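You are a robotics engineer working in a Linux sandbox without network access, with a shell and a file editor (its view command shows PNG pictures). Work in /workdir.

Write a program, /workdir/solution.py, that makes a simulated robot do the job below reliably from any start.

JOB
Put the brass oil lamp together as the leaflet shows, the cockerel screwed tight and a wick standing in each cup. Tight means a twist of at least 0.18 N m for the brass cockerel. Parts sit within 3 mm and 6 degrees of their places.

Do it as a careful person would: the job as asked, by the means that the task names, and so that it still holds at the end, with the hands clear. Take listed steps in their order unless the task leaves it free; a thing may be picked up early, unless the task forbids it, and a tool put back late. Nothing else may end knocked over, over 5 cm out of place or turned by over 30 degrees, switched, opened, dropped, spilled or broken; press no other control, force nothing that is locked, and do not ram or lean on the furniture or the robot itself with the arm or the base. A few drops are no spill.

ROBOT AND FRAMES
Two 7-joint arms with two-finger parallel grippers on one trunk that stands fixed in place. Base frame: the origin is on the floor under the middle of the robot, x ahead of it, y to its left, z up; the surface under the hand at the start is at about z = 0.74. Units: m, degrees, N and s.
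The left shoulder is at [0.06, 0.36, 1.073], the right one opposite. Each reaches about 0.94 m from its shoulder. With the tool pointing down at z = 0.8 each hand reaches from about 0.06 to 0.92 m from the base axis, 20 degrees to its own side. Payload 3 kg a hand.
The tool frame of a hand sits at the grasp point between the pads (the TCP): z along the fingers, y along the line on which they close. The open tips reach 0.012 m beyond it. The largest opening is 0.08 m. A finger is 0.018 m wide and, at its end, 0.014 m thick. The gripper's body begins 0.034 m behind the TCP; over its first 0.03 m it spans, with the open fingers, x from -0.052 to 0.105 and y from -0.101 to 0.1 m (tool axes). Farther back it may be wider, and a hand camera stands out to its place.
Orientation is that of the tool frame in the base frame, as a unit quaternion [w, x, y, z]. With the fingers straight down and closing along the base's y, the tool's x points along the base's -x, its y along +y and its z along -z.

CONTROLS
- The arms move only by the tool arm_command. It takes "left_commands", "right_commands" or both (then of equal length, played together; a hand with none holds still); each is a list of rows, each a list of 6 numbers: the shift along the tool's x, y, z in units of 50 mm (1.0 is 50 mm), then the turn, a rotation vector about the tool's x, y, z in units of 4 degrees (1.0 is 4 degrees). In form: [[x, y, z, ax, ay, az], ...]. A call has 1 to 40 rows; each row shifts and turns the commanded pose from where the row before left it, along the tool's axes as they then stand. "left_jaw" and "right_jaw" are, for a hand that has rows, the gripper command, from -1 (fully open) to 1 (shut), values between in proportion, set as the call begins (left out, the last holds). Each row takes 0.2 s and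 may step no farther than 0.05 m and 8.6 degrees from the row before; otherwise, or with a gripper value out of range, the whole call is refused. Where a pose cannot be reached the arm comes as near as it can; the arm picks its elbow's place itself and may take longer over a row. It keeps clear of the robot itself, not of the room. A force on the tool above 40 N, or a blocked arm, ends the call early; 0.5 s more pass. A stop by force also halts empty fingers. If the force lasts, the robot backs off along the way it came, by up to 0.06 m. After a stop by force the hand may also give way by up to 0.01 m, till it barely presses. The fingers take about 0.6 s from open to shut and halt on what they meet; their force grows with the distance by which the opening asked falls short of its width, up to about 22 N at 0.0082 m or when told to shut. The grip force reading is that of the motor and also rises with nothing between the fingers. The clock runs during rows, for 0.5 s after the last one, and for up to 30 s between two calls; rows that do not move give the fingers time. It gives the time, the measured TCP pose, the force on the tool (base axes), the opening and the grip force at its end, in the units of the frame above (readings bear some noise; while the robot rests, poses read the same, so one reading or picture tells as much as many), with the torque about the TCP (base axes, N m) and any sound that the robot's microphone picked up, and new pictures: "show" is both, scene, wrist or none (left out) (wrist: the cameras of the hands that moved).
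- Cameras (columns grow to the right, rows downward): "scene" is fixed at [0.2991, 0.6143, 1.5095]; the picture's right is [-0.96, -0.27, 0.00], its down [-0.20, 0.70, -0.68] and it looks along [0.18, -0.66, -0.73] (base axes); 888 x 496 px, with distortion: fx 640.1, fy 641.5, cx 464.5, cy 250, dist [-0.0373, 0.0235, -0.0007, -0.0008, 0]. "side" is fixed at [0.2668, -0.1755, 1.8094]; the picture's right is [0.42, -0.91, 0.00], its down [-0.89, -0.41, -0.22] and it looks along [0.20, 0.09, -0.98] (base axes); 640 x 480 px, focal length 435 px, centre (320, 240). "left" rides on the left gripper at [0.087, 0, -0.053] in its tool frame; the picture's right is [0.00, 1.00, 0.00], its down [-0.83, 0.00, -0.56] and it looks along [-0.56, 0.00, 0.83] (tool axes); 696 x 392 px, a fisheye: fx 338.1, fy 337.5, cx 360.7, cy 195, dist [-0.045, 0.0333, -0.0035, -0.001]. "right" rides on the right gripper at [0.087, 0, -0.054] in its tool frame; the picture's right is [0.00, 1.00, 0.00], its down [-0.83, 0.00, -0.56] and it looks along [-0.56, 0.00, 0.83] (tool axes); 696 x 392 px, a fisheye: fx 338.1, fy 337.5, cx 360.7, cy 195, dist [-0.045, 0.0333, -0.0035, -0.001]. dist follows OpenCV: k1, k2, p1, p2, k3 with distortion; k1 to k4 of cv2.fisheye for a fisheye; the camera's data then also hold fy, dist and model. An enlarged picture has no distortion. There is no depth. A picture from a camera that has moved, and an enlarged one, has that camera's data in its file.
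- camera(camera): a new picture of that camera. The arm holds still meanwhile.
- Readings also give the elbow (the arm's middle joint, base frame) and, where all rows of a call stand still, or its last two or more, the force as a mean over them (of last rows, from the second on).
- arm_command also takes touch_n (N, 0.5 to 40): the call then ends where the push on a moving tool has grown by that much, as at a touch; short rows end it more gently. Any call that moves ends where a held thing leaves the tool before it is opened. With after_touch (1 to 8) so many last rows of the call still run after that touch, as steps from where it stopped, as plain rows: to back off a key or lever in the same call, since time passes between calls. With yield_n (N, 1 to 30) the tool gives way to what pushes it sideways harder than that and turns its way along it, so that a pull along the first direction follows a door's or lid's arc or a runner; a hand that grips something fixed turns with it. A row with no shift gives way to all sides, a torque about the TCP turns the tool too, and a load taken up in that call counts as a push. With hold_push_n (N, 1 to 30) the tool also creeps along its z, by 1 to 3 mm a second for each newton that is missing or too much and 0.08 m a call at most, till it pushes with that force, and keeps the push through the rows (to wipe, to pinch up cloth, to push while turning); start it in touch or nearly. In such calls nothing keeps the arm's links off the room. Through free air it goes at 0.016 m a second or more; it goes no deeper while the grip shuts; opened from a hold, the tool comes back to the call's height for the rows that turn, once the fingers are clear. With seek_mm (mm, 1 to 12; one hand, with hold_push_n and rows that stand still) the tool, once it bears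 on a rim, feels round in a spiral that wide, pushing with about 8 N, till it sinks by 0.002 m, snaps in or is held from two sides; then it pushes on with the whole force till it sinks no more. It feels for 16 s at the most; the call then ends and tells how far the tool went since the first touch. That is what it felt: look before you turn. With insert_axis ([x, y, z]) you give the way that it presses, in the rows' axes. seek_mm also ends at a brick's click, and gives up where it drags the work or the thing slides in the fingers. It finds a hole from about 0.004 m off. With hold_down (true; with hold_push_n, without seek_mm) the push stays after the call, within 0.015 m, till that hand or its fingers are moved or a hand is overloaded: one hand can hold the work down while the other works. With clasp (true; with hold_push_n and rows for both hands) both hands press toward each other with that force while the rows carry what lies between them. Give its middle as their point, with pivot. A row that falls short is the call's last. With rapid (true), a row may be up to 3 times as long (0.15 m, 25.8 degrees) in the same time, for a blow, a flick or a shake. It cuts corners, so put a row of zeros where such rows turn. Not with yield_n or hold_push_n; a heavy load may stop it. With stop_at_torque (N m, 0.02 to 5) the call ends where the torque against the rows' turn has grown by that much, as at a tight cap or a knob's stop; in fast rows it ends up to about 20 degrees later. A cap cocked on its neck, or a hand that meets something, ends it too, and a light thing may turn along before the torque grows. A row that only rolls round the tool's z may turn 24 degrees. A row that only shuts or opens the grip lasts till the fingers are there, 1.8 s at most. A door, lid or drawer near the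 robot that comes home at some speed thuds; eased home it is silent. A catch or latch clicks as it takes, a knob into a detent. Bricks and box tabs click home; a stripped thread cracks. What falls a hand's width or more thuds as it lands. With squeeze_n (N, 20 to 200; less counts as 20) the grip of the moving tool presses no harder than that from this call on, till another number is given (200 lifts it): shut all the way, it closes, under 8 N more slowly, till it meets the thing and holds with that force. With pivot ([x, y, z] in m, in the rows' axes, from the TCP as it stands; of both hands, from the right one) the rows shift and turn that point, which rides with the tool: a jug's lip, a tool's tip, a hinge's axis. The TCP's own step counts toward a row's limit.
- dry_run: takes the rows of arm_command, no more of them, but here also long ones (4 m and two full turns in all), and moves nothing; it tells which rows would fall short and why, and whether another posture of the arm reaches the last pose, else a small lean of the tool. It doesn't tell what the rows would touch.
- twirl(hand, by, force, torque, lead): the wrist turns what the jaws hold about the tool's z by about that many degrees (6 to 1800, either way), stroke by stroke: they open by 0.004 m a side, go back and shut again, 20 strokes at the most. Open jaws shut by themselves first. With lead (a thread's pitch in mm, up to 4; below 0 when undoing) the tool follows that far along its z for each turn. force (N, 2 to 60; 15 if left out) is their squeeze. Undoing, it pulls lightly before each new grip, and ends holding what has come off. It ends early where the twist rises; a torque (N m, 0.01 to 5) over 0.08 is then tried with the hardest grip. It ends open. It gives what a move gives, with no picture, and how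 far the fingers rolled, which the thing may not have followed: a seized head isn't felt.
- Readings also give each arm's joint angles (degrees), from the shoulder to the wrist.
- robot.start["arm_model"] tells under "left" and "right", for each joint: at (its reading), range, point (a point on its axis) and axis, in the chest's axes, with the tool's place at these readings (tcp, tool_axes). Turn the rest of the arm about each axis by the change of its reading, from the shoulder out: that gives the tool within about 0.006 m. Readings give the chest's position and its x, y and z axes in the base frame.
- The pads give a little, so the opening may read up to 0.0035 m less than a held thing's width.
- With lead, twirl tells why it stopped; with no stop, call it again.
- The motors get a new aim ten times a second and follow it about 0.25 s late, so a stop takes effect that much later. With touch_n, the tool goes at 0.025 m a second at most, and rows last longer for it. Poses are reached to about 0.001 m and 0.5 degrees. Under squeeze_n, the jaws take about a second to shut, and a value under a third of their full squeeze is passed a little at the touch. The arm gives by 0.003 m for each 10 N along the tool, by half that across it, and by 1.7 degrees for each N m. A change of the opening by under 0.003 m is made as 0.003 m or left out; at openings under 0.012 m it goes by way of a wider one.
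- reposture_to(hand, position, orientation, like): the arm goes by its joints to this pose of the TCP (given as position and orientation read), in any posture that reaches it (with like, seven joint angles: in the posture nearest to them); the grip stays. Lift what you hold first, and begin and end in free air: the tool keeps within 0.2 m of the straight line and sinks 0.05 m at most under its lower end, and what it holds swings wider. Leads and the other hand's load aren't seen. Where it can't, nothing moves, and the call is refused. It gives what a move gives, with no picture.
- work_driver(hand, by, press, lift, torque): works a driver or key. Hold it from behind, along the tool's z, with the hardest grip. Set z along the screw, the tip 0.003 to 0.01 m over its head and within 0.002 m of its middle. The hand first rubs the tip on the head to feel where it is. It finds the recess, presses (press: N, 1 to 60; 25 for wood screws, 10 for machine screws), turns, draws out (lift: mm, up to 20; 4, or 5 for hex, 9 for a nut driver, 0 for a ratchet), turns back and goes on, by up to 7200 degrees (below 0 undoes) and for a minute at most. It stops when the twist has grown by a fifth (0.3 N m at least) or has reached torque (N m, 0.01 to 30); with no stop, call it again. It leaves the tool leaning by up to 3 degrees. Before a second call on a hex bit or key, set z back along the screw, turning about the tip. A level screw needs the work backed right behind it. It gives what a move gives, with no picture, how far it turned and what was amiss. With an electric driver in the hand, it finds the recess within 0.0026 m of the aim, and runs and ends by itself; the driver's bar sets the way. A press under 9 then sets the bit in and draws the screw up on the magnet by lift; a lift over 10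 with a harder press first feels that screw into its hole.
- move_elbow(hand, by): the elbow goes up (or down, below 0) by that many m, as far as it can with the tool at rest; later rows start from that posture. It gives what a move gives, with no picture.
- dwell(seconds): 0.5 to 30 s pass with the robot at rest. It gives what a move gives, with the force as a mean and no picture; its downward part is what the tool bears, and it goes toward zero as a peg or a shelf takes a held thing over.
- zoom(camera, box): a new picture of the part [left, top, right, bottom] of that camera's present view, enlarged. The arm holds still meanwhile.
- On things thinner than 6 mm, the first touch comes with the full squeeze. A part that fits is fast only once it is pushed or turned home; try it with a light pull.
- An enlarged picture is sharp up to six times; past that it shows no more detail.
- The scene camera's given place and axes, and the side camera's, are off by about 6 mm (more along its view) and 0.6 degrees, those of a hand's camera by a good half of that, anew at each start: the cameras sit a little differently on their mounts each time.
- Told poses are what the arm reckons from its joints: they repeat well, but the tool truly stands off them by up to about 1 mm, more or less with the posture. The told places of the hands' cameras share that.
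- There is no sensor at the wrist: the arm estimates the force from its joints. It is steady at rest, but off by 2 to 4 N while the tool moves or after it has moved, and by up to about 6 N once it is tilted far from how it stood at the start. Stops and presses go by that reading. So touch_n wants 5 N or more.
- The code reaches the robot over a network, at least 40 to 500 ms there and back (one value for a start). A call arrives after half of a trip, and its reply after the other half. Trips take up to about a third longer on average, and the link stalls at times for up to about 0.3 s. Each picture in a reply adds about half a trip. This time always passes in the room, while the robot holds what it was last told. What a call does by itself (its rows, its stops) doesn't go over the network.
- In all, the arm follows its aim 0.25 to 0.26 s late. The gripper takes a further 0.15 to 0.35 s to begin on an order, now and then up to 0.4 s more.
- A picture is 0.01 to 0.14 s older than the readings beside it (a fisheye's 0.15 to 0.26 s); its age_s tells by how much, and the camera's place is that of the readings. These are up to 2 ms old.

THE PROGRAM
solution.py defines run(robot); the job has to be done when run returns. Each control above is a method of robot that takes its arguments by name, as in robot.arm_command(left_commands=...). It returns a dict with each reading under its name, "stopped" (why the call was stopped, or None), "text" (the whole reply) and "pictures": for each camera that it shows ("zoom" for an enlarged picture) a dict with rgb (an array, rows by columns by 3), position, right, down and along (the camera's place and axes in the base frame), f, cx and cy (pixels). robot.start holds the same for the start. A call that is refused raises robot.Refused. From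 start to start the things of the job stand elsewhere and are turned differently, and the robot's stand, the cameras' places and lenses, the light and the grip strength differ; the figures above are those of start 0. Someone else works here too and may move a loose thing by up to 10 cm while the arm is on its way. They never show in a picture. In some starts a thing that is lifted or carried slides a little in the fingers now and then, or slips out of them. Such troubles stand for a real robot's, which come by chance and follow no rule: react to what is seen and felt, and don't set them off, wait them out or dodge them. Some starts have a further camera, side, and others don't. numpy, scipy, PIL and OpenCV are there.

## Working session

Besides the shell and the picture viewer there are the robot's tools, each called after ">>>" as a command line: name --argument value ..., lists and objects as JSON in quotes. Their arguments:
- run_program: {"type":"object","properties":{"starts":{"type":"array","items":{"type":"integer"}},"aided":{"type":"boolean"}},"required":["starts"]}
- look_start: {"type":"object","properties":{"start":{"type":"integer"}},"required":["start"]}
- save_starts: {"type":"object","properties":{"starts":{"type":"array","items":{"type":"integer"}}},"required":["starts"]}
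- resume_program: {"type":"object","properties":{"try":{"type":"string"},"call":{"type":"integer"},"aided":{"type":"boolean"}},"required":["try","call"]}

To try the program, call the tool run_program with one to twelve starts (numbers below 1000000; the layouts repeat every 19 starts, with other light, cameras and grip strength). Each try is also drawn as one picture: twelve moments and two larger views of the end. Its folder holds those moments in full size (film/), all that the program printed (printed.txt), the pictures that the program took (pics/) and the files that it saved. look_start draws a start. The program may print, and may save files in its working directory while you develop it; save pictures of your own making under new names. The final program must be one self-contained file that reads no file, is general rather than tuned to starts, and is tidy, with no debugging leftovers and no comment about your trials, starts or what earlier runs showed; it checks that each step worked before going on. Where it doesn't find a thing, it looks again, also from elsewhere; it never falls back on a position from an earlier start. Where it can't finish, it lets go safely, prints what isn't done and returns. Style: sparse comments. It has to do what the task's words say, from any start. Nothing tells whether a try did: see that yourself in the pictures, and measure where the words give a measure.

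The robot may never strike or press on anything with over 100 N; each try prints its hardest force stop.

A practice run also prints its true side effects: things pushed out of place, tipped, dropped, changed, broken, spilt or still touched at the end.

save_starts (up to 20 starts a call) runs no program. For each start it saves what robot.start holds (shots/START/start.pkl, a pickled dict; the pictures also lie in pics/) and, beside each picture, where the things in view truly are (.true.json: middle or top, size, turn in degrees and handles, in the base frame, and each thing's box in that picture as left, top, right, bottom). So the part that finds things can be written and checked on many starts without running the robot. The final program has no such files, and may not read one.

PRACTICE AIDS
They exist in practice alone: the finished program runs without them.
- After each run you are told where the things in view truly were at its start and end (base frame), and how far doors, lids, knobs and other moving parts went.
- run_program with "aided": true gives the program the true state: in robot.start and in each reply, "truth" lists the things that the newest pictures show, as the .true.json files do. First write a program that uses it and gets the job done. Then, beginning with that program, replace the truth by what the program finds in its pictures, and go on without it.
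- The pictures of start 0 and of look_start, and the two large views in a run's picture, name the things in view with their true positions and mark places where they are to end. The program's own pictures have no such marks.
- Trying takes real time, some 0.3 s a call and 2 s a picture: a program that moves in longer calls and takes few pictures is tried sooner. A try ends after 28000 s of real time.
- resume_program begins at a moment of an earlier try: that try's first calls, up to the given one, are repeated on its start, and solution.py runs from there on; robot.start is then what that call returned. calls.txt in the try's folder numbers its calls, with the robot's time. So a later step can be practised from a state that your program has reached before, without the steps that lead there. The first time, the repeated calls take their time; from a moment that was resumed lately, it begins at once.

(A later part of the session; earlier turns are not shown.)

>>> run_program --starts '[88,89,90,91,92,93,94,95,96,97,98,99]' --aided true

```text
start 88: the program ran to its end; ended at 843 s after 422 calls; force stops 0; side effects: none; picture: runs/018_start88/film.png
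truly, at the start (base frame, m): lamp foot middle [0.575, -0.02, 0.831], turned 18.0 degrees; bulbous stem middle [0.402, 0.171, 0.768], turned -91.0 degrees; five-armed crown middle [0.622, 0.235, 0.751], turned -96.0 degrees; ribbed stem middle [0.503, 0.232, 0.761], turned -125.0 degrees; oil cup middle [0.432, 0.078, 0.751], turned -123.0 degrees; cotton wick middle [0.674, -0.332, 0.757], turned -136.0 degrees; oil cup middle [0.408, -0.06, 0.751], turned -10.0 degrees; cotton wick middle [0.409, -0.114, 0.757], turned 116.0 degrees; oil cup middle [0.703, 0.035, 0.751], turned -16.0 degrees; cotton wick middle [0.727, -0.221, 0.757], turned -118.0 degrees; oil cup middle [0.483, -0.298, 0.751], turned 79.0 degrees; cotton wick middle [0.674, -0.136, 0.757], turned -140.0 degrees; oil cup middle [0.659, -0.194, 0.751], turned 122.0 degrees; cotton wick middle [0.715, -0.102, 0.757], turned 107.0 degrees; brass cockerel middle [0.465, 0.169, 0.774], turned 50.0 degrees; fudge middle [0.641, -0.439, 0.758], turned -6.0 degrees
truly, at the end (base frame, m): lamp foot middle [0.574, -0.02, 0.831], turned 18.0 degrees; bulbous stem middle [0.574, -0.02, 0.818], turned -111.0 degrees; five-armed crown middle [0.577, -0.015, 0.857], turned -30.0 degrees; ribbed stem middle [0.574, -0.02, 0.889], turned -111.0 degrees; oil cup middle [0.514, -0.047, 0.856], turned -142.0 degrees; cotton wick middle [0.53, 0.029, 0.873], turned -78.0 degrees; oil cup middle [0.639, -0.034, 0.856], turned 97.0 degrees; cotton wick middle [0.608, 0.036, 0.873], turned 27.0 degrees; oil cup middle [0.608, 0.037, 0.856], turned -2.0 degrees; cotton wick middle [0.514, -0.047, 0.873], turned -110.0 degrees; oil cup middle [0.53, 0.029, 0.856], turned 105.0 degrees; cotton wick middle [0.581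, -0.088, 0.873], turned -135.0 degrees; oil cup middle [0.581, -0.087, 0.856], turned 173.0 degrees; cotton wick middle [0.639, -0.035, 0.873], turned 153.0 degrees; brass cockerel middle [0.575, -0.02, 0.944], turned 129.0 degrees; red box left front ear middle [0.457, -0.613, 0.741], turned to -0.0 degrees (shut 90.0, open 0.0)
truly, parts that move: red box left front ear turns from 90 (shut) to 0 (open) degrees: -0 at the start, -0 to -0 on the way, -0 at the end
DONE 422 calls 843.0 s

start 89: the program ran to its end; ended at 907 s after 516 calls; force stops 0; side effects: none; picture: runs/018_start89/film.png
truly, at the start (base frame, m): lamp foot middle [0.628, -0.046, 0.831], turned 100.0 degrees; bulbous stem middle [0.5, 0.113, 0.768], turned -1.0 degrees; five-armed crown middle [0.674, 0.19, 0.751], turned 85.0 degrees; ribbed stem middle [0.495, 0.223, 0.761], turned 117.0 degrees; oil cup middle [0.476, -0.186, 0.751], turned 99.0 degrees; cotton wick middle [0.763, -0.156, 0.757], turned 70.0 degrees; oil cup middle [0.406, -0.253, 0.751], turned -15.0 degrees; cotton wick middle [0.563, -0.362, 0.757], turned -23.0 degrees; oil cup middle [0.484, -0.004, 0.751], turned 147.0 degrees; cotton wick middle [0.468, -0.278, 0.757], turned 135.0 degrees; oil cup middle [0.767, -0.099, 0.751], turned -84.0 degrees; cotton wick middle [0.636, -0.312, 0.757], turned -39.0 degrees; oil cup middle [0.624, -0.186, 0.751], turned -30.0 degrees; cotton wick middle [0.438, -0.372, 0.757], turned 99.0 degrees; brass cockerel middle [0.396, 0.072, 0.774], turned -119.0 degrees; biscuit middle [0.559, -0.489, 0.756], turned -90.0 degrees
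truly, at the end (base frame, m): lamp foot middle [0.54, -0.092, 0.831], turned 99.0 degrees; bulbous stem middle [0.54, -0.092, 0.818], turned -18.0 degrees; five-armed crown middle [0.536, -0.087, 0.857], turned 41.0 degrees; ribbed stem middle [0.54, -0.092, 0.889], turned 87.0 degrees; oil cup middle [0.478, -0.118, 0.856], turned 77.0 degrees; cotton wick middle [0.604, -0.107, 0.873], turned 178.0 degrees; oil cup middle [0.545, -0.158, 0.856], turned -40.0 degrees; cotton wick middle [0.546, -0.159, 0.873], turned 131.0 degrees; oil cup middle [0.497, -0.042, 0.856], turned 157.0 degrees; cotton wick middle [0.497, -0.044, 0.873], turned 101.0 degrees; oil cup middle [0.573, -0.036, 0.856], turned -84.0 degrees; cotton wick middle [0.478, -0.118, 0.873], turned -3.0 degrees; oil cup middle [0.604, -0.108, 0.856], turned 17.0 degrees; cotton wick middle [0.575, -0.036, 0.873], turned 53.0 degrees; brass cockerel middle [0.539, -0.092, 0.944], turned -52.0 degrees; oil cake middle [0.518, -0.561, 0.762], turned -90.0 degrees
Setback: the foot has moved.
Setback: stopped in row 4 (left hand): the held thing left the tool; the commanded pose is now the measured one.
DONE 516 calls 906.9 s

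start 90: the program ran to its end; ended at 812 s after 436 calls; force stops 0; side effects: none; picture: runs/018_start90/film.png
truly, at the start (base frame, m): lamp foot middle [0.561, 0.174, 0.831], turned -20.0 degrees; bulbous stem middle [0.351, 0.186, 0.768], turned 46.0 degrees; five-armed crown middle [0.577, 0.376, 0.751], turned -5.0 degrees; ribbed stem middle [0.425, 0.391, 0.761], turned -59.0 degrees; oil cup middle [0.395, 0.013, 0.751], turned 175.0 degrees; cotton wick middle [0.638, 0.018, 0.757], turned 66.0 degrees; oil cup middle [0.536, -0.13, 0.751], turned -2.0 degrees; cotton wick middle [0.697, -0.083, 0.757], turned 175.0 degrees; oil cup middle [0.459, -0.072, 0.751], turned -71.0 degrees; cotton wick middle [0.531, 0.022, 0.757], turned 92.0 degrees; oil cup middle [0.603, -0.053, 0.751], turned -170.0 degrees; cotton wick middle [0.457, -0.133, 0.757], turned -36.0 degrees; oil cup middle [0.348, -0.064, 0.751], turned 174.0 degrees; cotton wick middle [0.442, 0.109, 0.757], turned -99.0 degrees; brass cockerel middle [0.423, 0.291, 0.774], turned 39.0 degrees; pittu tube middle [0.635, 0.53, 0.802], turned 90.0 degrees
truly, at the end (base frame, m): lamp foot middle [0.56, 0.174, 0.831], turned -20.0 degrees; bulbous stem middle [0.561, 0.174, 0.818], turned 39.0 degrees; five-armed crown middle [0.56, 0.18, 0.857], turned 5.0 degrees; ribbed stem middle [0.561, 0.174, 0.889], turned -81.0 degrees; oil cup middle [0.526, 0.118, 0.856], turned 143.0 degrees; cotton wick middle [0.496, 0.189, 0.873], turned 25.0 degrees; oil cup middle [0.556, 0.239, 0.856], turned 2.0 degrees; cotton wick middle [0.622, 0.199, 0.873], turned 33.0 degrees; oil cup middle [0.497, 0.189, 0.856], turned -9.0 degrees; cotton wick middle [0.526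, 0.118, 0.873], turned 86.0 degrees; oil cup middle [0.622, 0.199, 0.856], turned 17.0 degrees; cotton wick middle [0.556, 0.24, 0.873], turned -47.0 degrees; oil cup middle [0.604, 0.123, 0.856], turned -146.0 degrees; cotton wick middle [0.603, 0.123, 0.873], turned -28.0 degrees; brass cockerel middle [0.561, 0.174, 0.944], turned 152.0 degrees; red box inner wall middle [0.351, -0.57, 0.741], turned to 0.0 degrees (shut 90.0, open 0.0)
truly, parts that move: red box inner wall turns from 90 (shut) to 0 (open) degrees: 0 at the start, 0 to 0 on the way, 0 at the end
DONE 436 calls 812.0 s

start 91: the program ran to its end; ended at 1059 s after 594 calls; force stops 0; side effects: lamp wick3 is still touched; picture: runs/018_start91/film.png
truly, at the start (base frame, m): lamp foot middle [0.603, 0.151, 0.831], turned 93.0 degrees; bulbous stem middle [0.451, 0.135, 0.768], turned 25.0 degrees; five-armed crown middle [0.785, 0.235, 0.751], turned -96.0 degrees; ribbed stem middle [0.565, 0.263, 0.761], turned -34.0 degrees; oil cup middle [0.56, -0.293, 0.751], turned -109.0 degrees; cotton wick middle [0.505, 0.059, 0.757], turned 112.0 degrees; oil cup middle [0.452, -0.076, 0.751], turned 35.0 degrees; cotton wick middle [0.581, -0.165, 0.757], turned 83.0 degrees; oil cup middle [0.49, -0.155, 0.751], turned 47.0 degrees; cotton wick middle [0.917, -0.217, 0.757], turned 179.0 degrees; oil cup middle [0.792, -0.007, 0.751], turned -95.0 degrees; cotton wick middle [0.771, -0.121, 0.757], turned 56.0 degrees; oil cup middle [0.671, -0.191, 0.751], turned 18.0 degrees; cotton wick middle [0.881, -0.233, 0.757], turned 85.0 degrees; brass cockerel middle [0.591, -0.056, 0.774], turned -124.0 degrees; sieve disc middle [0.555, 0.38, 0.752], turned 90.0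 degrees
truly, at the end (base frame, m): lamp foot middle [0.602, 0.152, 0.831], turned 93.0 degrees; bulbous stem middle [0.602, 0.152, 0.818], turned 33.0 degrees; five-armed crown middle [0.607, 0.148, 0.857], turned -138.0 degrees; ribbed stem middle [0.603, 0.153, 0.889], turned -10.0 degrees; oil cup middle [0.647, 0.103, 0.856], turned 52.0 degrees; cotton wick middle [0.537, 0.167, 0.873], turned 99.0 degrees; oil cup middle [0.663, 0.179, 0.856], turned -47.0 degrees; cotton wick middle [0.662, 0.179, 0.873], turned 1.0 degrees; oil cup middle [0.596, 0.218, 0.856], turned 42.0 degrees; cotton wick middle [0.596, 0.218, 0.873], turned 94.0 degrees; oil cup middle [0.538, 0.167, 0.856], turned -150.0 degrees; cotton wick middle [0.445, 0.0, 0.771], turned 171.0 degrees; oil cup middle [0.569, 0.096, 0.856], turned 32.0 degrees; cotton wick middle [0.569, 0.097, 0.873], turned 146.0 degrees; brass cockerel middle [0.602, 0.152, 0.944], turned -35.0 degrees; sieve disc middle [0.555, 0.38, 0.752], turned 90.0 degrees
truly, parts that move: red box left front ear turns from 90 (shut) to 0 (open) degrees: -0 at the start, -0 to -0 on the way, -0 at the end
Setback: stopped in row 8 (right hand): the held thing left the tool; the commanded pose is now the measured one.
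Setback: stopped in row 12 (right hand): the held thing left the tool; the commanded pose is now the measured one.
Setback: the wick does not go down.
Setback: the wick does not go down.
Setback: the wick does not go down.
Setback: the wick does not go down.
Setback: the wick does not go down.
^^^^^^^^^^^^^^^^^^^^^^^^^^^^^
SystemExit: too many setbacks

FAILED 594 calls 1058.8 s

start 92: the program ran to its end; ended at 806 s after 423 calls; force stops 0; side effects: none; picture: runs/018_start92/film.png
truly, at the start (base frame, m): lamp foot middle [0.506, 0.011, 0.831], turned 177.0 degrees; bulbous stem middle [0.385, 0.158, 0.768], turned -117.0 degrees; five-armed crown middle [0.666, 0.244, 0.751], turned 97.0 degrees; ribbed stem middle [0.357, 0.052, 0.761], turned -13.0 degrees; oil cup middle [0.459, -0.269, 0.751], turned -158.0 degrees; cotton wick middle [0.36, -0.099, 0.757], turned 177.0 degrees; oil cup middle [0.389, -0.017, 0.751], turned -157.0 degrees; cotton wick middle [0.338, -0.304, 0.757], turned -4.0 degrees; oil cup middle [0.389, -0.171, 0.751], turned 108.0 degrees; cotton wick middle [0.627, -0.306, 0.757], turned -24.0 degrees; oil cup middle [0.365, -0.247, 0.751], turned -58.0 degrees; cotton wick middle [0.665, 0.021, 0.757], turned 49.0 degrees; oil cup middle [0.574, -0.198, 0.751], turned 145.0 degrees; cotton wick middle [0.565, -0.266, 0.757], turned -155.0 degrees; brass cockerel middle [0.383, 0.247, 0.774], turned 39.0 degrees; fudge middle [0.591, -0.439, 0.758], turned -6.0 degrees
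truly, at the end (base frame, m): lamp foot middle [0.506, 0.01, 0.831], turned 177.0 degrees; bulbous stem middle [0.506, 0.01, 0.818], turned -127.0 degrees; five-armed crown middle [0.501, 0.014, 0.857], turned 53.0 degrees; ribbed stem middle [0.506, 0.01, 0.889], turned -44.0 degrees; oil cup middle [0.528, 0.072, 0.856], turned -132.0 degrees; cotton wick middle [0.452, -0.028, 0.873], turned 107.0 degrees; oil cup middle [0.525, -0.053, 0.856], turned -64.0 degrees; cotton wick middle [0.454, 0.051, 0.873], turned 48.0 degrees; oil cup middle [0.453, 0.051, 0.856], turned 160.0 degrees; cotton wick middle [0.525, -0.053, 0.873], turned -173.0 degrees; oil cup middle [0.573, 0.009, 0.856], turned -150.0 degrees; cotton wick middle [0.573, 0.009, 0.873], turned -14.0 degrees; oil cup middle [0.452, -0.027, 0.856], turned 119.0 degrees; cotton wick middle [0.528, 0.072, 0.873], turned 109.0 degrees; brass cockerel middle [0.506, 0.01, 0.944], turned 112.0 degrees; red box left front ear middle [0.407, -0.613, 0.741], turned to -0.0 degrees (shut 90.0, open 0.0)
truly, parts that move: red box left front ear turns from 90 (shut) to 0 (open) degrees: -0 at the start, -0 to -0 on the way, -0 at the end
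DONE 423 calls 805.9 s

start 93: the program ran to its end; ended at 879 s after 436 calls; force stops 0; side effects: none; picture: runs/018_start93/film.png
truly, at the start (base frame, m): lamp foot middle [0.58, -0.07, 0.831], turned 176.0 degrees; bulbous stem middle [0.481, 0.055, 0.768], turned 142.0 degrees; five-armed crown middle [0.66, 0.131, 0.751], turned -10.0 degrees; ribbed stem middle [0.52, 0.247, 0.761], turned 20.0 degrees; oil cup middle [0.762, -0.155, 0.751], turned -90.0 degrees; cotton wick middle [0.462, -0.161, 0.757], turned -42.0 degrees; oil cup middle [0.426, -0.326, 0.751], turned 5.0 degrees; cotton wick middle [0.711, -0.072, 0.757], turned -23.0 degrees; oil cup middle [0.45, -0.048, 0.751], turned 34.0 degrees; cotton wick middle [0.397, -0.228, 0.757], turned -64.0 degrees; oil cup middle [0.54, -0.366, 0.751], turned -53.0 degrees; cotton wick middle [0.546, -0.178, 0.757], turned -152.0 degrees; oil cup middle [0.623, -0.328, 0.751], turned -144.0 degrees; cotton wick middle [0.69, -0.146, 0.757], turned 52.0 degrees; brass cockerel middle [0.496, 0.19, 0.774], turned -150.0 degrees; biscuit middle [0.559, -0.489, 0.756], turned -90.0 degrees
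truly, at the end (base frame, m): lamp foot middle [0.581, -0.07, 0.831], turned 176.0 degrees; bulbous stem middle [0.581, -0.069, 0.818], turned 127.0 degrees; five-armed crown middle [0.583, -0.063, 0.857], turned -17.0 degrees; ribbed stem middle [0.582, -0.069, 0.889], turned -9.0 degrees; oil cup middle [0.529, -0.031, 0.856], turned 25.0 degrees; cotton wick middle [0.601, -0.006, 0.873], turned -82.0 degrees; oil cup middle [0.601, -0.007, 0.856], turned 1.0 degrees; cotton wick middle [0.603, -0.132, 0.873], turned -50.0 degrees; oil cup middle [0.648, -0.068, 0.856], turned -176.0 degrees; cotton wick middle [0.528, -0.031, 0.873], turned -40.0 degrees; oil cup middle [0.528, -0.109, 0.856], turned 58.0 degrees; cotton wick middle [0.647, -0.067, 0.873], turned -62.0 degrees; oil cup middle [0.602, -0.132, 0.856], turned 8.0 degrees; cotton wick middle [0.528, -0.108, 0.873], turned -1.0 degrees; brass cockerel middle [0.581, -0.069, 0.944], turned -45.0 degrees; oil cake middle [0.518, -0.561, 0.762], turned -90.0 degrees
DONE 436 calls 879.1 s

start 94: the program ran to its end; ended at 636 s after 410 calls; force stops 0; side effects: none; picture: runs/018_start94/film.png
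truly, at the start (base frame, m): lamp foot middle [0.643, 0.06, 0.831], turned 90.0 degrees; bulbous stem middle [0.571, 0.335, 0.768], turned -128.0 degrees; five-armed crown middle [0.764, 0.254, 0.751], turned -153.0 degrees; ribbed stem middle [0.512, 0.176, 0.761], turned 108.0 degrees; oil cup middle [0.764, -0.06, 0.751], turned -9.0 degrees; cotton wick middle [0.516, -0.254, 0.757], turned -55.0 degrees; oil cup middle [0.447, 0.13, 0.751], turned 26.0 degrees; cotton wick middle [0.765, 0.123, 0.757], turned -146.0 degrees; oil cup middle [0.465, -0.017, 0.751], turned -52.0 degrees; cotton wick middle [0.53, -0.172, 0.757], turned 80.0 degrees; oil cup middle [0.534, 0.084, 0.751], turned -2.0 degrees; cotton wick middle [0.726, -0.175, 0.757], turned 45.0 degrees; oil cup middle [0.606, -0.197, 0.751], turned 80.0 degrees; cotton wick middle [0.558, -0.051, 0.757], turned 89.0 degrees; brass cockerel middle [0.459, 0.289, 0.774], turned 49.0 degrees; biscuit middle [0.609, -0.389, 0.756], turned -90.0 degrees
truly, at the end (base frame, m): lamp foot middle [0.643, 0.06, 0.831], turned 90.0 degrees; bulbous stem middle [0.644, 0.06, 0.818], turned -149.0 degrees; five-armed crown middle [0.647, 0.055, 0.857], turned -138.0 degrees; ribbed stem middle [0.643, 0.06, 0.889], turned 103.0 degrees; oil cup middle [0.578, 0.074, 0.856], turned -110.0 degrees; cotton wick middle [0.704, 0.086, 0.873], turned -106.0 degrees; oil cup middle [0.704, 0.086, 0.856], turned -70.0 degrees; cotton wick middle [0.58, 0.074, 0.873], turned -30.0 degrees; oil cup middle [0.687, 0.011, 0.856], turned 27.0 degrees; cotton wick middle [0.638, 0.125, 0.873], turned 72.0 degrees; oil cup middle [0.637, 0.125, 0.856], turned -70.0 degrees; cotton wick middle [0.687, 0.01, 0.873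], turned 104.0 degrees; oil cup middle [0.61, 0.004, 0.856], turned 125.0 degrees; cotton wick middle [0.611, 0.004, 0.873], turned 89.0 degrees; brass cockerel middle [0.644, 0.059, 0.944], turned 140.0 degrees; red box inner wall middle [0.451, -0.67, 0.741], turned to 0.0 degrees (shut 90.0, open 0.0)
truly, parts that move: red box inner wall turns from 90 (shut) to 0 (open) degrees: 0 at the start, 0 to 0 on the way, 0 at the end
DONE 410 calls 635.8 s

start 95: the program ran to its end; ended at 688 s after 421 calls; force stops 0; side effects: none; picture: runs/018_start95/film.png
truly, at the start (base frame, m): lamp foot middle [0.524, -0.005, 0.831], turned 175.0 degrees; bulbous stem middle [0.392, 0.044, 0.768], turned 140.0 degrees; five-armed crown middle [0.599, 0.192, 0.751], turned 74.0 degrees; ribbed stem middle [0.366, -0.02, 0.761], turned 21.0 degrees; oil cup middle [0.659, -0.188, 0.751], turned 59.0 degrees; cotton wick middle [0.626, -0.089, 0.757], turned -165.0 degrees; oil cup middle [0.349, -0.237, 0.751], turned 101.0 degrees; cotton wick middle [0.427, -0.231, 0.757], turned 33.0 degrees; oil cup middle [0.358, -0.107, 0.751], turned 69.0 degrees; cotton wick middle [0.544, -0.3, 0.757], turned 96.0 degrees; oil cup middle [0.574, -0.167, 0.751], turned 7.0 degrees; cotton wick middle [0.463, -0.113, 0.757], turned -157.0 degrees; oil cup middle [0.53, -0.242, 0.751], turned 3.0 degrees; cotton wick middle [0.588, -0.243, 0.757], turned 151.0 degrees; brass cockerel middle [0.305, 0.11, 0.774], turned -74.0 degrees; fudge middle [0.541, -0.439, 0.758], turned -6.0 degrees
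truly, at the end (base frame, m): lamp foot middle [0.524, -0.005, 0.831], turned 174.0 degrees; bulbous stem middle [0.524, -0.005, 0.818], turned 140.0 degrees; five-armed crown middle [0.519, -0.001, 0.857], turned 52.0 degrees; ribbed stem middle [0.524, -0.005, 0.889], turned -26.0 degrees; oil cup middle [0.469, -0.042, 0.856], turned 4.0 degrees; cotton wick middle [0.589, -0.006, 0.873], turned -90.0 degrees; oil cup middle [0.547, 0.057, 0.856], turned 111.0 degrees; cotton wick middle [0.472, 0.035, 0.873], turned 174.0 degrees; oil cup middle [0.472, 0.036, 0.856], turned 75.0 degrees; cotton wick middle [0.546, 0.056, 0.873], turned 1.0 degrees; oil cup middle [0.542, -0.068, 0.856], turned 23.0 degrees; cotton wick middle [0.542, -0.067, 0.873], turned -96.0 degrees; oil cup middle [0.589, -0.006, 0.856], turned -149.0 degrees; cotton wick middle [0.468, -0.042, 0.873], turned 154.0 degrees; brass cockerel middle [0.523, -0.004, 0.944], turned -67.0 degrees; oil cake middle [0.418, -0.511, 0.762], turned -90.0 degrees
DONE 421 calls 688.3 s

start 96: the program ran to its end; ended at 797 s after 464 calls; force stops 0; side effects: none; picture: runs/018_start96/film.png
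truly, at the start (base frame, m): lamp foot middle [0.568, 0.042, 0.831], turned 91.0 degrees; bulbous stem middle [0.445, 0.175, 0.768], turned 83.0 degrees; five-armed crown middle [0.615, 0.241, 0.751], turned -103.0 degrees; ribbed stem middle [0.431, 0.113, 0.761], turned -114.0 degrees; oil cup middle [0.407, -0.24, 0.751], turned -71.0 degrees; cotton wick middle [0.407, -0.119, 0.757], turned 57.0 degrees; oil cup middle [0.411, -0.048, 0.751], turned -82.0 degrees; cotton wick middle [0.386, 0.005, 0.757], turned -5.0 degrees; oil cup middle [0.694, -0.263, 0.751], turned 13.0 degrees; cotton wick middle [0.676, -0.079, 0.757], turned 78.0 degrees; oil cup middle [0.541, -0.176, 0.751], turned -23.0 degrees; cotton wick middle [0.664, 0.002, 0.757], turned 11.0 degrees; oil cup middle [0.641, -0.182, 0.751], turned 148.0 degrees; cotton wick middle [0.61, -0.25, 0.757], turned 101.0 degrees; brass cockerel middle [0.343, 0.233, 0.774], turned -19.0 degrees; fudge middle [0.591, -0.389, 0.758], turned -6.0 degrees
truly, at the end (base frame, m): lamp foot middle [0.568, 0.042, 0.831], turned 90.0 degrees; bulbous stem middle [0.568, 0.042, 0.818], turned 80.0 degrees; five-armed crown middle [0.574, 0.042, 0.857], turned -79.0 degrees; ribbed stem middle [0.568, 0.041, 0.889], turned -116.0 degrees; oil cup middle [0.632, 0.054, 0.856], turned -134.0 degrees; cotton wick middle [0.576, 0.107, 0.873], turned 19.0 degrees; oil cup middle [0.508, 0.069, 0.856], turned -62.0 degrees; cotton wick middle [0.522, -0.008, 0.873], turned -3.0 degrees; oil cup middle [0.6, -0.016, 0.856], turned -167.0 degrees; cotton wick middle [0.632, 0.054, 0.873], turned -105.0 degrees; oil cup middle [0.576, 0.107, 0.856], turned -105.0 degrees; cotton wick middle [0.599, -0.016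, 0.873], turned 176.0 degrees; oil cup middle [0.522, -0.007, 0.856], turned 151.0 degrees; cotton wick middle [0.508, 0.07, 0.873], turned 123.0 degrees; brass cockerel middle [0.568, 0.042, 0.944], turned -80.0 degrees; red box left front ear middle [0.407, -0.563, 0.741], turned to -0.0 degrees (shut 90.0, open 0.0)
truly, parts that move: red box left front ear turns from 90 (shut) to 0 (open) degrees: -0 at the start, -0 to -0 on the way, -0 at the end
DONE 464 calls 797.0 s

start 97: the program ran to its end; ended at 715 s after 428 calls; force stops 1, the hardest at 40 N; side effects: none; picture: runs/018_start97/film.png
truly, at the start (base frame, m): lamp foot middle [0.678, 0.056, 0.831], turned -35.0 degrees; bulbous stem middle [0.493, 0.037, 0.768], turned 99.0 degrees; five-armed crown middle [0.716, 0.294, 0.751], turned -89.0 degrees; ribbed stem middle [0.396, 0.022, 0.761], turned 63.0 degrees; oil cup middle [0.411, 0.195, 0.751], turned -113.0 degrees; cotton wick middle [0.734, -0.204, 0.757], turned -163.0 degrees; oil cup middle [0.62, -0.261, 0.751], turned -56.0 degrees; cotton wick middle [0.772, -0.204, 0.757], turned -85.0 degrees; oil cup middle [0.391, -0.143, 0.751], turned 143.0 degrees; cotton wick middle [0.455, -0.215, 0.757], turned -146.0 degrees; oil cup middle [0.415, -0.066, 0.751], turned -135.0 degrees; cotton wick middle [0.639, -0.187, 0.757], turned 87.0 degrees; oil cup middle [0.592, -0.13, 0.751], turned -80.0 degrees; cotton wick middle [0.782, -0.279, 0.757], turned -103.0 degrees; brass cockerel middle [0.476, 0.115, 0.774], turned -145.0 degrees; biscuit middle [0.559, -0.389, 0.756], turned -90.0 degrees
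truly, at the end (base frame, m): lamp foot middle [0.678, 0.056, 0.831], turned -35.0 degrees; bulbous stem middle [0.678, 0.056, 0.818], turned 104.0 degrees; five-armed crown middle [0.683, 0.06, 0.857], turned -49.0 degrees; ribbed stem middle [0.678, 0.056, 0.889], turned 74.0 degrees; oil cup middle [0.727, 0.099, 0.856], turned -162.0 degrees; cotton wick middle [0.663, -0.009, 0.873], turned -100.0 degrees; oil cup middle [0.734, 0.022, 0.856], turned 123.0 degrees; cotton wick middle [0.613, 0.05, 0.873], turned -64.0 degrees; oil cup middle [0.663, -0.009, 0.856], turned 129.0 degrees; cotton wick middle [0.728, 0.1, 0.873], turned -165.0 degrees; oil cup middle [0.612, 0.05, 0.856], turned -54.0 degrees; cotton wick middle [0.652, 0.117, 0.873], turned 60.0 degrees; oil cup middle [0.652, 0.117, 0.856], turned -72.0 degrees; cotton wick middle [0.734, 0.023, 0.873], turned 122.0 degrees; brass cockerel middle [0.677, 0.056, 0.944], turned -55.0 degrees; red box left front ear middle [0.457, -0.563, 0.741], turned to -0.0 degrees (shut 90.0, open 0.0)
truly, parts that move: red box left front ear turns from 90 (shut) to 0 (open) degrees: -0 at the start, -0 to -0 on the way, -0 at the end
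DONE 428 calls 714.9 s

start 98: the program ran to its end; ended at 1771 s after 876 calls; force stops 0; side effects: none; picture: runs/018_start98/film.png
truly, at the start (base frame, m): lamp foot middle [0.438, -0.034, 0.831], turned -5.0 degrees; bulbous stem middle [0.49, -0.22, 0.768], turned -86.0 degrees; five-armed crown middle [0.629, 0.169, 0.751], turned -102.0 degrees; ribbed stem middle [0.356, 0.14, 0.761], turned 49.0 degrees; oil cup middle [0.696, 0.015, 0.751], turned 160.0 degrees; cotton wick middle [0.407, -0.311, 0.757], turned 163.0 degrees; oil cup middle [0.593, -0.244, 0.751], turned 84.0 degrees; cotton wick middle [0.554, -0.005, 0.757], turned 28.0 degrees; oil cup middle [0.628, -0.038, 0.751], turned 92.0 degrees; cotton wick middle [0.678, -0.132, 0.757], turned 148.0 degrees; oil cup middle [0.561, -0.129, 0.751], turned -144.0 degrees; cotton wick middle [0.512, -0.292, 0.757], turned 5.0 degrees; oil cup middle [0.35, -0.165, 0.751], turned 57.0 degrees; cotton wick middle [0.655, -0.233, 0.757], turned -28.0 degrees; brass cockerel middle [0.435, 0.161, 0.774], turned -164.0 degrees; biscuit middle [0.509, -0.439, 0.756], turned -90.0 degrees
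truly, at the end (base frame, m): lamp foot middle [0.438, -0.035, 0.831], turned -5.0 degrees; bulbous stem middle [0.439, -0.035, 0.818], turned -87.0 degrees; five-armed crown middle [0.44, -0.041, 0.857], turned -161.0 degrees; ribbed stem middle [0.438, -0.035, 0.889], turned 80.0 degrees; oil cup middle [0.385, 0.003, 0.856], turned 169.0 degrees; cotton wick middle [0.386, -0.074, 0.873], turned -177.0 degrees; oil cup middle [0.458, 0.027, 0.856], turned 43.0 degrees; cotton wick middle [0.384, 0.004, 0.873], turned 111.0 degrees; oil cup middle [0.504, -0.034, 0.856], turned 32.0 degrees; cotton wick middle [0.459, 0.028, 0.873], turned -36.0 degrees; oil cup middle [0.386, -0.074, 0.856], turned 147.0 degrees; cotton wick middle [0.503, 0.138, 0.746], turned 55.0 degrees; oil cup middle [0.459, -0.097, 0.856], turned 46.0 degrees; cotton wick middle [0.46, -0.095, 0.873], turned 6.0 degrees; brass cockerel middle [0.438, -0.034, 0.944], turned -71.0 degrees; tube cap middle [0.545, 0.38, 0.757], turned 90.0 degrees
truly, parts that move: red box left front ear turns from 90 (shut) to 0 (open) degrees: -0 at the start, -0 to -0 on the way, -0 at the end
Setback: stopped in row 4 (left hand): the held thing left the tool; the commanded pose is now the measured one.
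Setback: stopped in row 3 (left hand): the held thing left the tool; the commanded pose is now the measured one.
Setback: stopped in row 4 (right hand): the held thing left the tool; the commanded pose is now the measured one.
Setback: the cup is not where it was seen.
Setback: the fingers did not close on the wick.
Setback: the fingers did not close on the wick.
Setback: the fingers did not close on the wick.
^^^^^^^^^^^^^^^^^^^^^^^^^^^^^
SystemExit: too many setbacks

FAILED 876 calls 1770.8 s

start 99: the program ran to its end; ended at 698 s after 445 calls; force stops 0; side effects: none; picture: runs/018_start99/film.png
truly, at the start (base frame, m): lamp foot middle [0.709, 0.117, 0.831], turned 174.0 degrees; bulbous stem middle [0.48, 0.38, 0.768], turned -83.0 degrees; five-armed crown middle [0.718, 0.354, 0.751], turned 8.0 degrees; ribbed stem middle [0.407, 0.144, 0.761], turned -157.0 degrees; oil cup middle [0.545, -0.077, 0.751], turned 88.0 degrees; cotton wick middle [0.584, 0.021, 0.757], turned -129.0 degrees; oil cup middle [0.413, -0.171, 0.751], turned 7.0 degrees; cotton wick middle [0.52, 0.01, 0.757], turned 89.0 degrees; oil cup middle [0.552, 0.11, 0.751], turned -5.0 degrees; cotton wick middle [0.453, -0.026, 0.757], turned -18.0 degrees; oil cup middle [0.471, 0.074, 0.751], turned 153.0 degrees; cotton wick middle [0.706, -0.1, 0.757], turned 2.0 degrees; oil cup middle [0.628, -0.113, 0.751], turned 164.0 degrees; cotton wick middle [0.697, -0.054, 0.757], turned -29.0 degrees; brass cockerel middle [0.5, 0.258, 0.774], turned 37.0 degrees; fudge middle [0.641, -0.289, 0.758], turned -6.0 degrees
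truly, at the end (base frame, m): lamp foot middle [0.709, 0.117, 0.831], turned 174.0 degrees; bulbous stem middle [0.709, 0.118, 0.818], turned -103.0 degrees; five-armed crown middle [0.708, 0.123, 0.857], turned 5.0 degrees; ribbed stem middle [0.709, 0.118, 0.889], turned -149.0 degrees; oil cup middle [0.703, 0.182, 0.856], turned 50.0 degrees; cotton wick middle [0.676, 0.06, 0.873], turned -150.0 degrees; oil cup middle [0.769, 0.142, 0.856], turned -29.0 degrees; cotton wick middle [0.769, 0.143, 0.873], turned 39.0 degrees; oil cup middle [0.645, 0.132, 0.856], turned -33.0 degrees; cotton wick middle [0.643, 0.133, 0.873], turned 28.0 degrees; oil cup middle [0.753, 0.067, 0.856], turned 180.0 degrees; cotton wick middle [0.703, 0.184, 0.873], turned -101.0 degrees; oil cup middle [0.675, 0.06, 0.856], turned -152.0 degrees; cotton wick middle [0.753, 0.067, 0.873], turned 13.0 degrees; brass cockerel middle [0.708, 0.118, 0.944], turned -33.0 degrees; red box inner wall middle [0.401, -0.57, 0.741], turned to 0.0 degrees (shut 90.0, open 0.0)
truly, parts that move: red box left front ear turns from 90 (shut) to 0 (open) degrees: -0 at the start, -0 to -0 on the way, -0 at the end; red box inner wall turns from 90 (shut) to 0 (open) degrees: 0 at the start, 0 to 0 on the way, 0 at the end
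Setback: the cup has moved.
DONE 445 calls 698.4 s
```

```bash
cd /workdir; grep -vE '\]    fit|find_loose|examine' runs/018_start91/log.txt | tail -52 | head -36 | cut -c1-215
```

```text
[510 914s]    still_there -> wick s=0.88 d(-0.4 -1.0 0.3) 0.1s
[512 918s]    grasp -> gap 0.0048 off(-0.6 -0.5 0.1) grip 34.1 0.1s
[515 925s]    elbow left [0.135, 0.405, 1.3878] 
[517 927s]    load wick True took d(-0.2 -0.5 -0.5) sw 0.0 err(0.4 0.7 0.6) tilt1 | s=0.74 d(-0.2 -0.5 -0.5) sw 0.0 | s=0.82 d(1.1 -0.4 -1.4) sw 0.9
[520 931s]    lower -> off(-0.4 -0.0 0.3) F [-1.4, 0.7, 0.0] gap 0.0048 0.0s
[523 934s]    way_aside -> wick [ 0.73 -0.16] (np.float64(1.03), array([ 0.45, -0.  ])) 0.2s
[526 939s] take wick right ease 1.03 (0.731 -0.168 0.759 y-267 t-35) -> place None (0.440 0.006 0.765 y-210 t58)
[529 946s]    close_look -> wick r0.012 from 0.81/108 (0.730,-0.160) 0.88/108 err(-0.4 -0.9 9.0) tilt108 1.3s
[531 948s]    still_there -> wick s=0.98 d(-0.0 0.1 0.8) 0.1s
[533 952s]    grasp -> gap 0.0045 off(0.3 -0.6 -0.3) grip 33.6 0.1s
[537 961s]    TRUTH new cotton wick [0.383, 0.037, 0.809] tilt 23 [0.789, 0.829]
[537 961s]    load wick True took d(-0.3 0.5 0.2) sw 0.0 err(-0.0 -0.3 11.3) tilt23 | s=0.32 d(-0.3 0.5 0.2) sw 0.0 | s=0.75 d(-0.7 1.3 -1.5) sw 1.7
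[539 965s]    arm right {'touch_n': 7} [0.4397, 0.006, 0.7748] F [2.0, -0.5, 1.7] Mz 0.11 gap 0.0045 the force on the tool changed by as much  
[540 966s] SETBACK the wick does not go down
[548 980s]    TRUTH new cotton wick [0.396, 0.054, 0.81] tilt 22 [0.79, 0.83]
[548 980s]    load wick True took d(-2.3 0.0 1.6) sw 2.4 err(0.3 -1.5 8.9) tilt22 | s=0.28 d(-1.7 0.1 1.1) sw 0.0 | s=0.68 d(-2.3 0.0 1.6) sw 2.4
[550 983s]    arm right {'touch_n': 7} [0.4417, 0.0093, 0.7745] F [1.6, -2.1, 0.4] Mz 0.13 gap 0.0045 the force on the tool changed by as much  
[551 985s] SETBACK the wick does not go down
[559 998s]    TRUTH new cotton wick [0.377, 0.019, 0.81] tilt 23 [0.79, 0.83]
[559 998s]    load wick True took d(5.1 0.3 -3.2) sw 0.0 err(-0.7 -1.5 17.0) tilt23 | s=0.57 d(5.1 0.3 -3.2) sw 0.0 | s=0.55 d(-0.0 0.2 -10.5) sw 3.3
[561 1002s]    arm right {'touch_n': 7} [0.4383, 0.0031, 0.7767] F [1.3, -3.5, 0.4] Mz 0.44 gap 0.0042 the force on the tool changed by as much  
[562 1003s] SETBACK the wick does not go down
[570 1017s]    TRUTH new cotton wick [0.376, 0.002, 0.808] tilt 20 [0.788, 0.828]
[570 1017s]    load wick True took d(-0.3 -0.9 0.2) sw 0.0 err(-0.6 -0.8 16.4) tilt20 | s=0.66 d(-0.3 -0.9 0.2) sw 0.0 | s=0.56 d(0.3 -0.7 0.7) sw 4.9
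[572 1020s]    arm right {'touch_n': 7} [0.439, 0.002, 0.777] F [-0.6, -2.9, 0.9] Mz 0.36 gap 0.0042 the force on the tool changed by as much  
[573 1022s] SETBACK the wick does not go down
[581 1036s]    TRUTH new cotton wick [0.413, 0.064, 0.809] tilt 19 [0.789, 0.829]
[581 1036s]    load wick True took d(0.8 1.1 -0.5) sw 0.0 err(-1.7 -0.6 17.2) tilt19 | s=0.65 d(0.8 1.1 -0.5) sw 0.0 | s=0.66 d(1.4 1.2 -0.8) sw 0.4
[583 1040s]    arm right {'touch_n': 7} [0.4439, 0.0093, 0.777] F [2.3, -1.5, 1.6] Mz -0.01 gap 0.0042 the force on the tool changed by as much  
[584 1041s] SETBACK the wick does not go down
[591 1054s]    TRUTH new cotton wick [0.38, -0.017, 0.808] tilt 19 [0.788, 0.828]
[591 1054s]    load wick True took d(-5.2 -0.4 3.7) sw 0.0 err(-0.4 -0.8 10.6) tilt19 | s=0.65 d(-5.2 -0.4 3.7) sw 0.0 | s=0.78 d(-6.9 -0.3 2.7) sw 0.4
[593 1058s]    arm right {'touch_n': 7} [0.4399, -0.002, 0.777] F [-3.4, -3.5, 1.8] Mz 0.3 gap 0.0042 the force on the tool changed by as much  
[594 1059s] SETBACK the wick does not go down
[594 1059s] ~~~~^^^^^^^^^^^^^
  File "solution.py", line 2044, in g
```

```bash
cd /workdir; grep -E 'take wick|SETBACK|grasp failed|TRUTH new cott|load wick|stand ->|draw_out' runs/018_start98/log.txt | tail -26 | cut -c1-150; grep -h 'passed its limit' -B3 runs/018_start97/log.txt | cut -c1-150
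```

```text
[651 1303s]    TRUTH new cotton wick [0.447, 0.09, 0.746] tilt 108 [0.731, 0.762]
[673 1339s] take wick left ease 0.61 (0.445 0.089 0.756 y25 t44) -> place None (0.507 0.121 0.756 y-30 t44)
[684 1364s]    TRUTH new cotton wick [0.565, 0.088, 0.823] tilt 98 [0.81, 0.835]
[684 1364s]    load wick True took d(-5.0 -0.1 -2.3) sw 3.5 err(14.6 -7.4 15.0) tilt98 | s=0.23 d(0.2 -0.4 -0.2) sw 0.0 | s=0.64 d(-5.0 -0.1 -2.3) sw 
[688 1371s]    stand -> [0.515 0.117] 0.2s
[690 1376s]    TRUTH new cotton wick [0.515, 0.117, 0.749] tilt 90 [0.738, 0.76]
[712 1412s] take wick left ease 0.91 (0.508 0.122 0.756 y-214 t48) -> place None (0.506 0.124 0.767 y-45 t-36)
[720 1444s] SETBACK the fingers did not close on the wick
[720 1444s]    grasp failed gap 0.0 off(-0.0 0.1 0.5) low 1.6
[727 1467s]    TRUTH new cotton wick [0.553, 0.001, 0.746] tilt 108 [0.729, 0.764]
[757 1527s] draw_out left (0.553 0.001 0.756 y-191 t-25) (46.7 -0.8 0.0)
[766 1555s]    draw_out -> wick True 1.9s
[768 1562s]    TRUTH new cotton wick [0.6, 0.001, 0.749] tilt 90 [0.736, 0.761]
[790 1599s] take wick left ease 0.60 (0.598 -0.002 0.756 y64 t44) -> place None (0.507 0.122 0.756 y-30 t44)
[803 1630s]    TRUTH new cotton wick [0.563, 0.09, 0.823] tilt 90 [0.811, 0.836]
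[803 1630s]    load wick True took d(-4.7 -0.8 2.8) sw 0.4 err(15.1 -9.0 7.3) tilt90 | s=0.45 d(-1.0 -0.2 1.0) sw 0.0 | s=0.76 d(-4.7 -0.8 2.8) sw 0.4
[807 1637s]    stand -> [0.512 0.118] 0.2s
[809 1641s]    TRUTH new cotton wick [0.512, 0.118, 0.749] tilt 90 [0.738, 0.76]
[831 1681s] take wick right ease 0.41 (0.504 0.123 0.756 y-210 t48) -> place None (0.505 0.123 0.767 y-30 t-36)
[839 1699s] SETBACK the fingers did not close on the wick
[839 1699s]    grasp failed gap 0.0 off(0.4 0.1 -0.1) low 1.1
[845 1712s]    TRUTH new cotton wick [0.56, 0.091, 0.746] tilt 108 [0.731, 0.762]
[862 1740s] take wick left ease 1.08 (0.553 0.094 0.772 y-75 t-30) -> place 10 (0.504 -0.033 0.888 y-165 t-30)
[869 1756s] take wick right ease 0.49 (0.567 0.087 0.756 y-29 t48) -> place None (0.442 0.150 0.768 y0 t-36)
[876 1771s] SETBACK the fingers did not close on the wick
    if len(_S['set']) > _MAX_SETBACKS: raise SystemExit('too many setbacks')
[304 536s]    fit wick s=0.92 d(-0.2 2.5) turn 0.0 err(-0.1 0.3 0.0) tilt0 0.1s
[304 536s]    close_look -> wick r0.012 from 0.91/0 (0.639,-0.189) 0.92/0 err(-0.1 0.3 0.0) tilt0 0.1s
[306 537s]    still_there -> wick s=0.86 d(0.7 -0.3 -0.6) 0.1s
[308 540s]    arm left {} [0.6394, -0.1872, 0.7734] F [-0.7, -2.6, 1.4] Mz 0.22 gap 0.0058 the force on the tool passed its limit a  
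```

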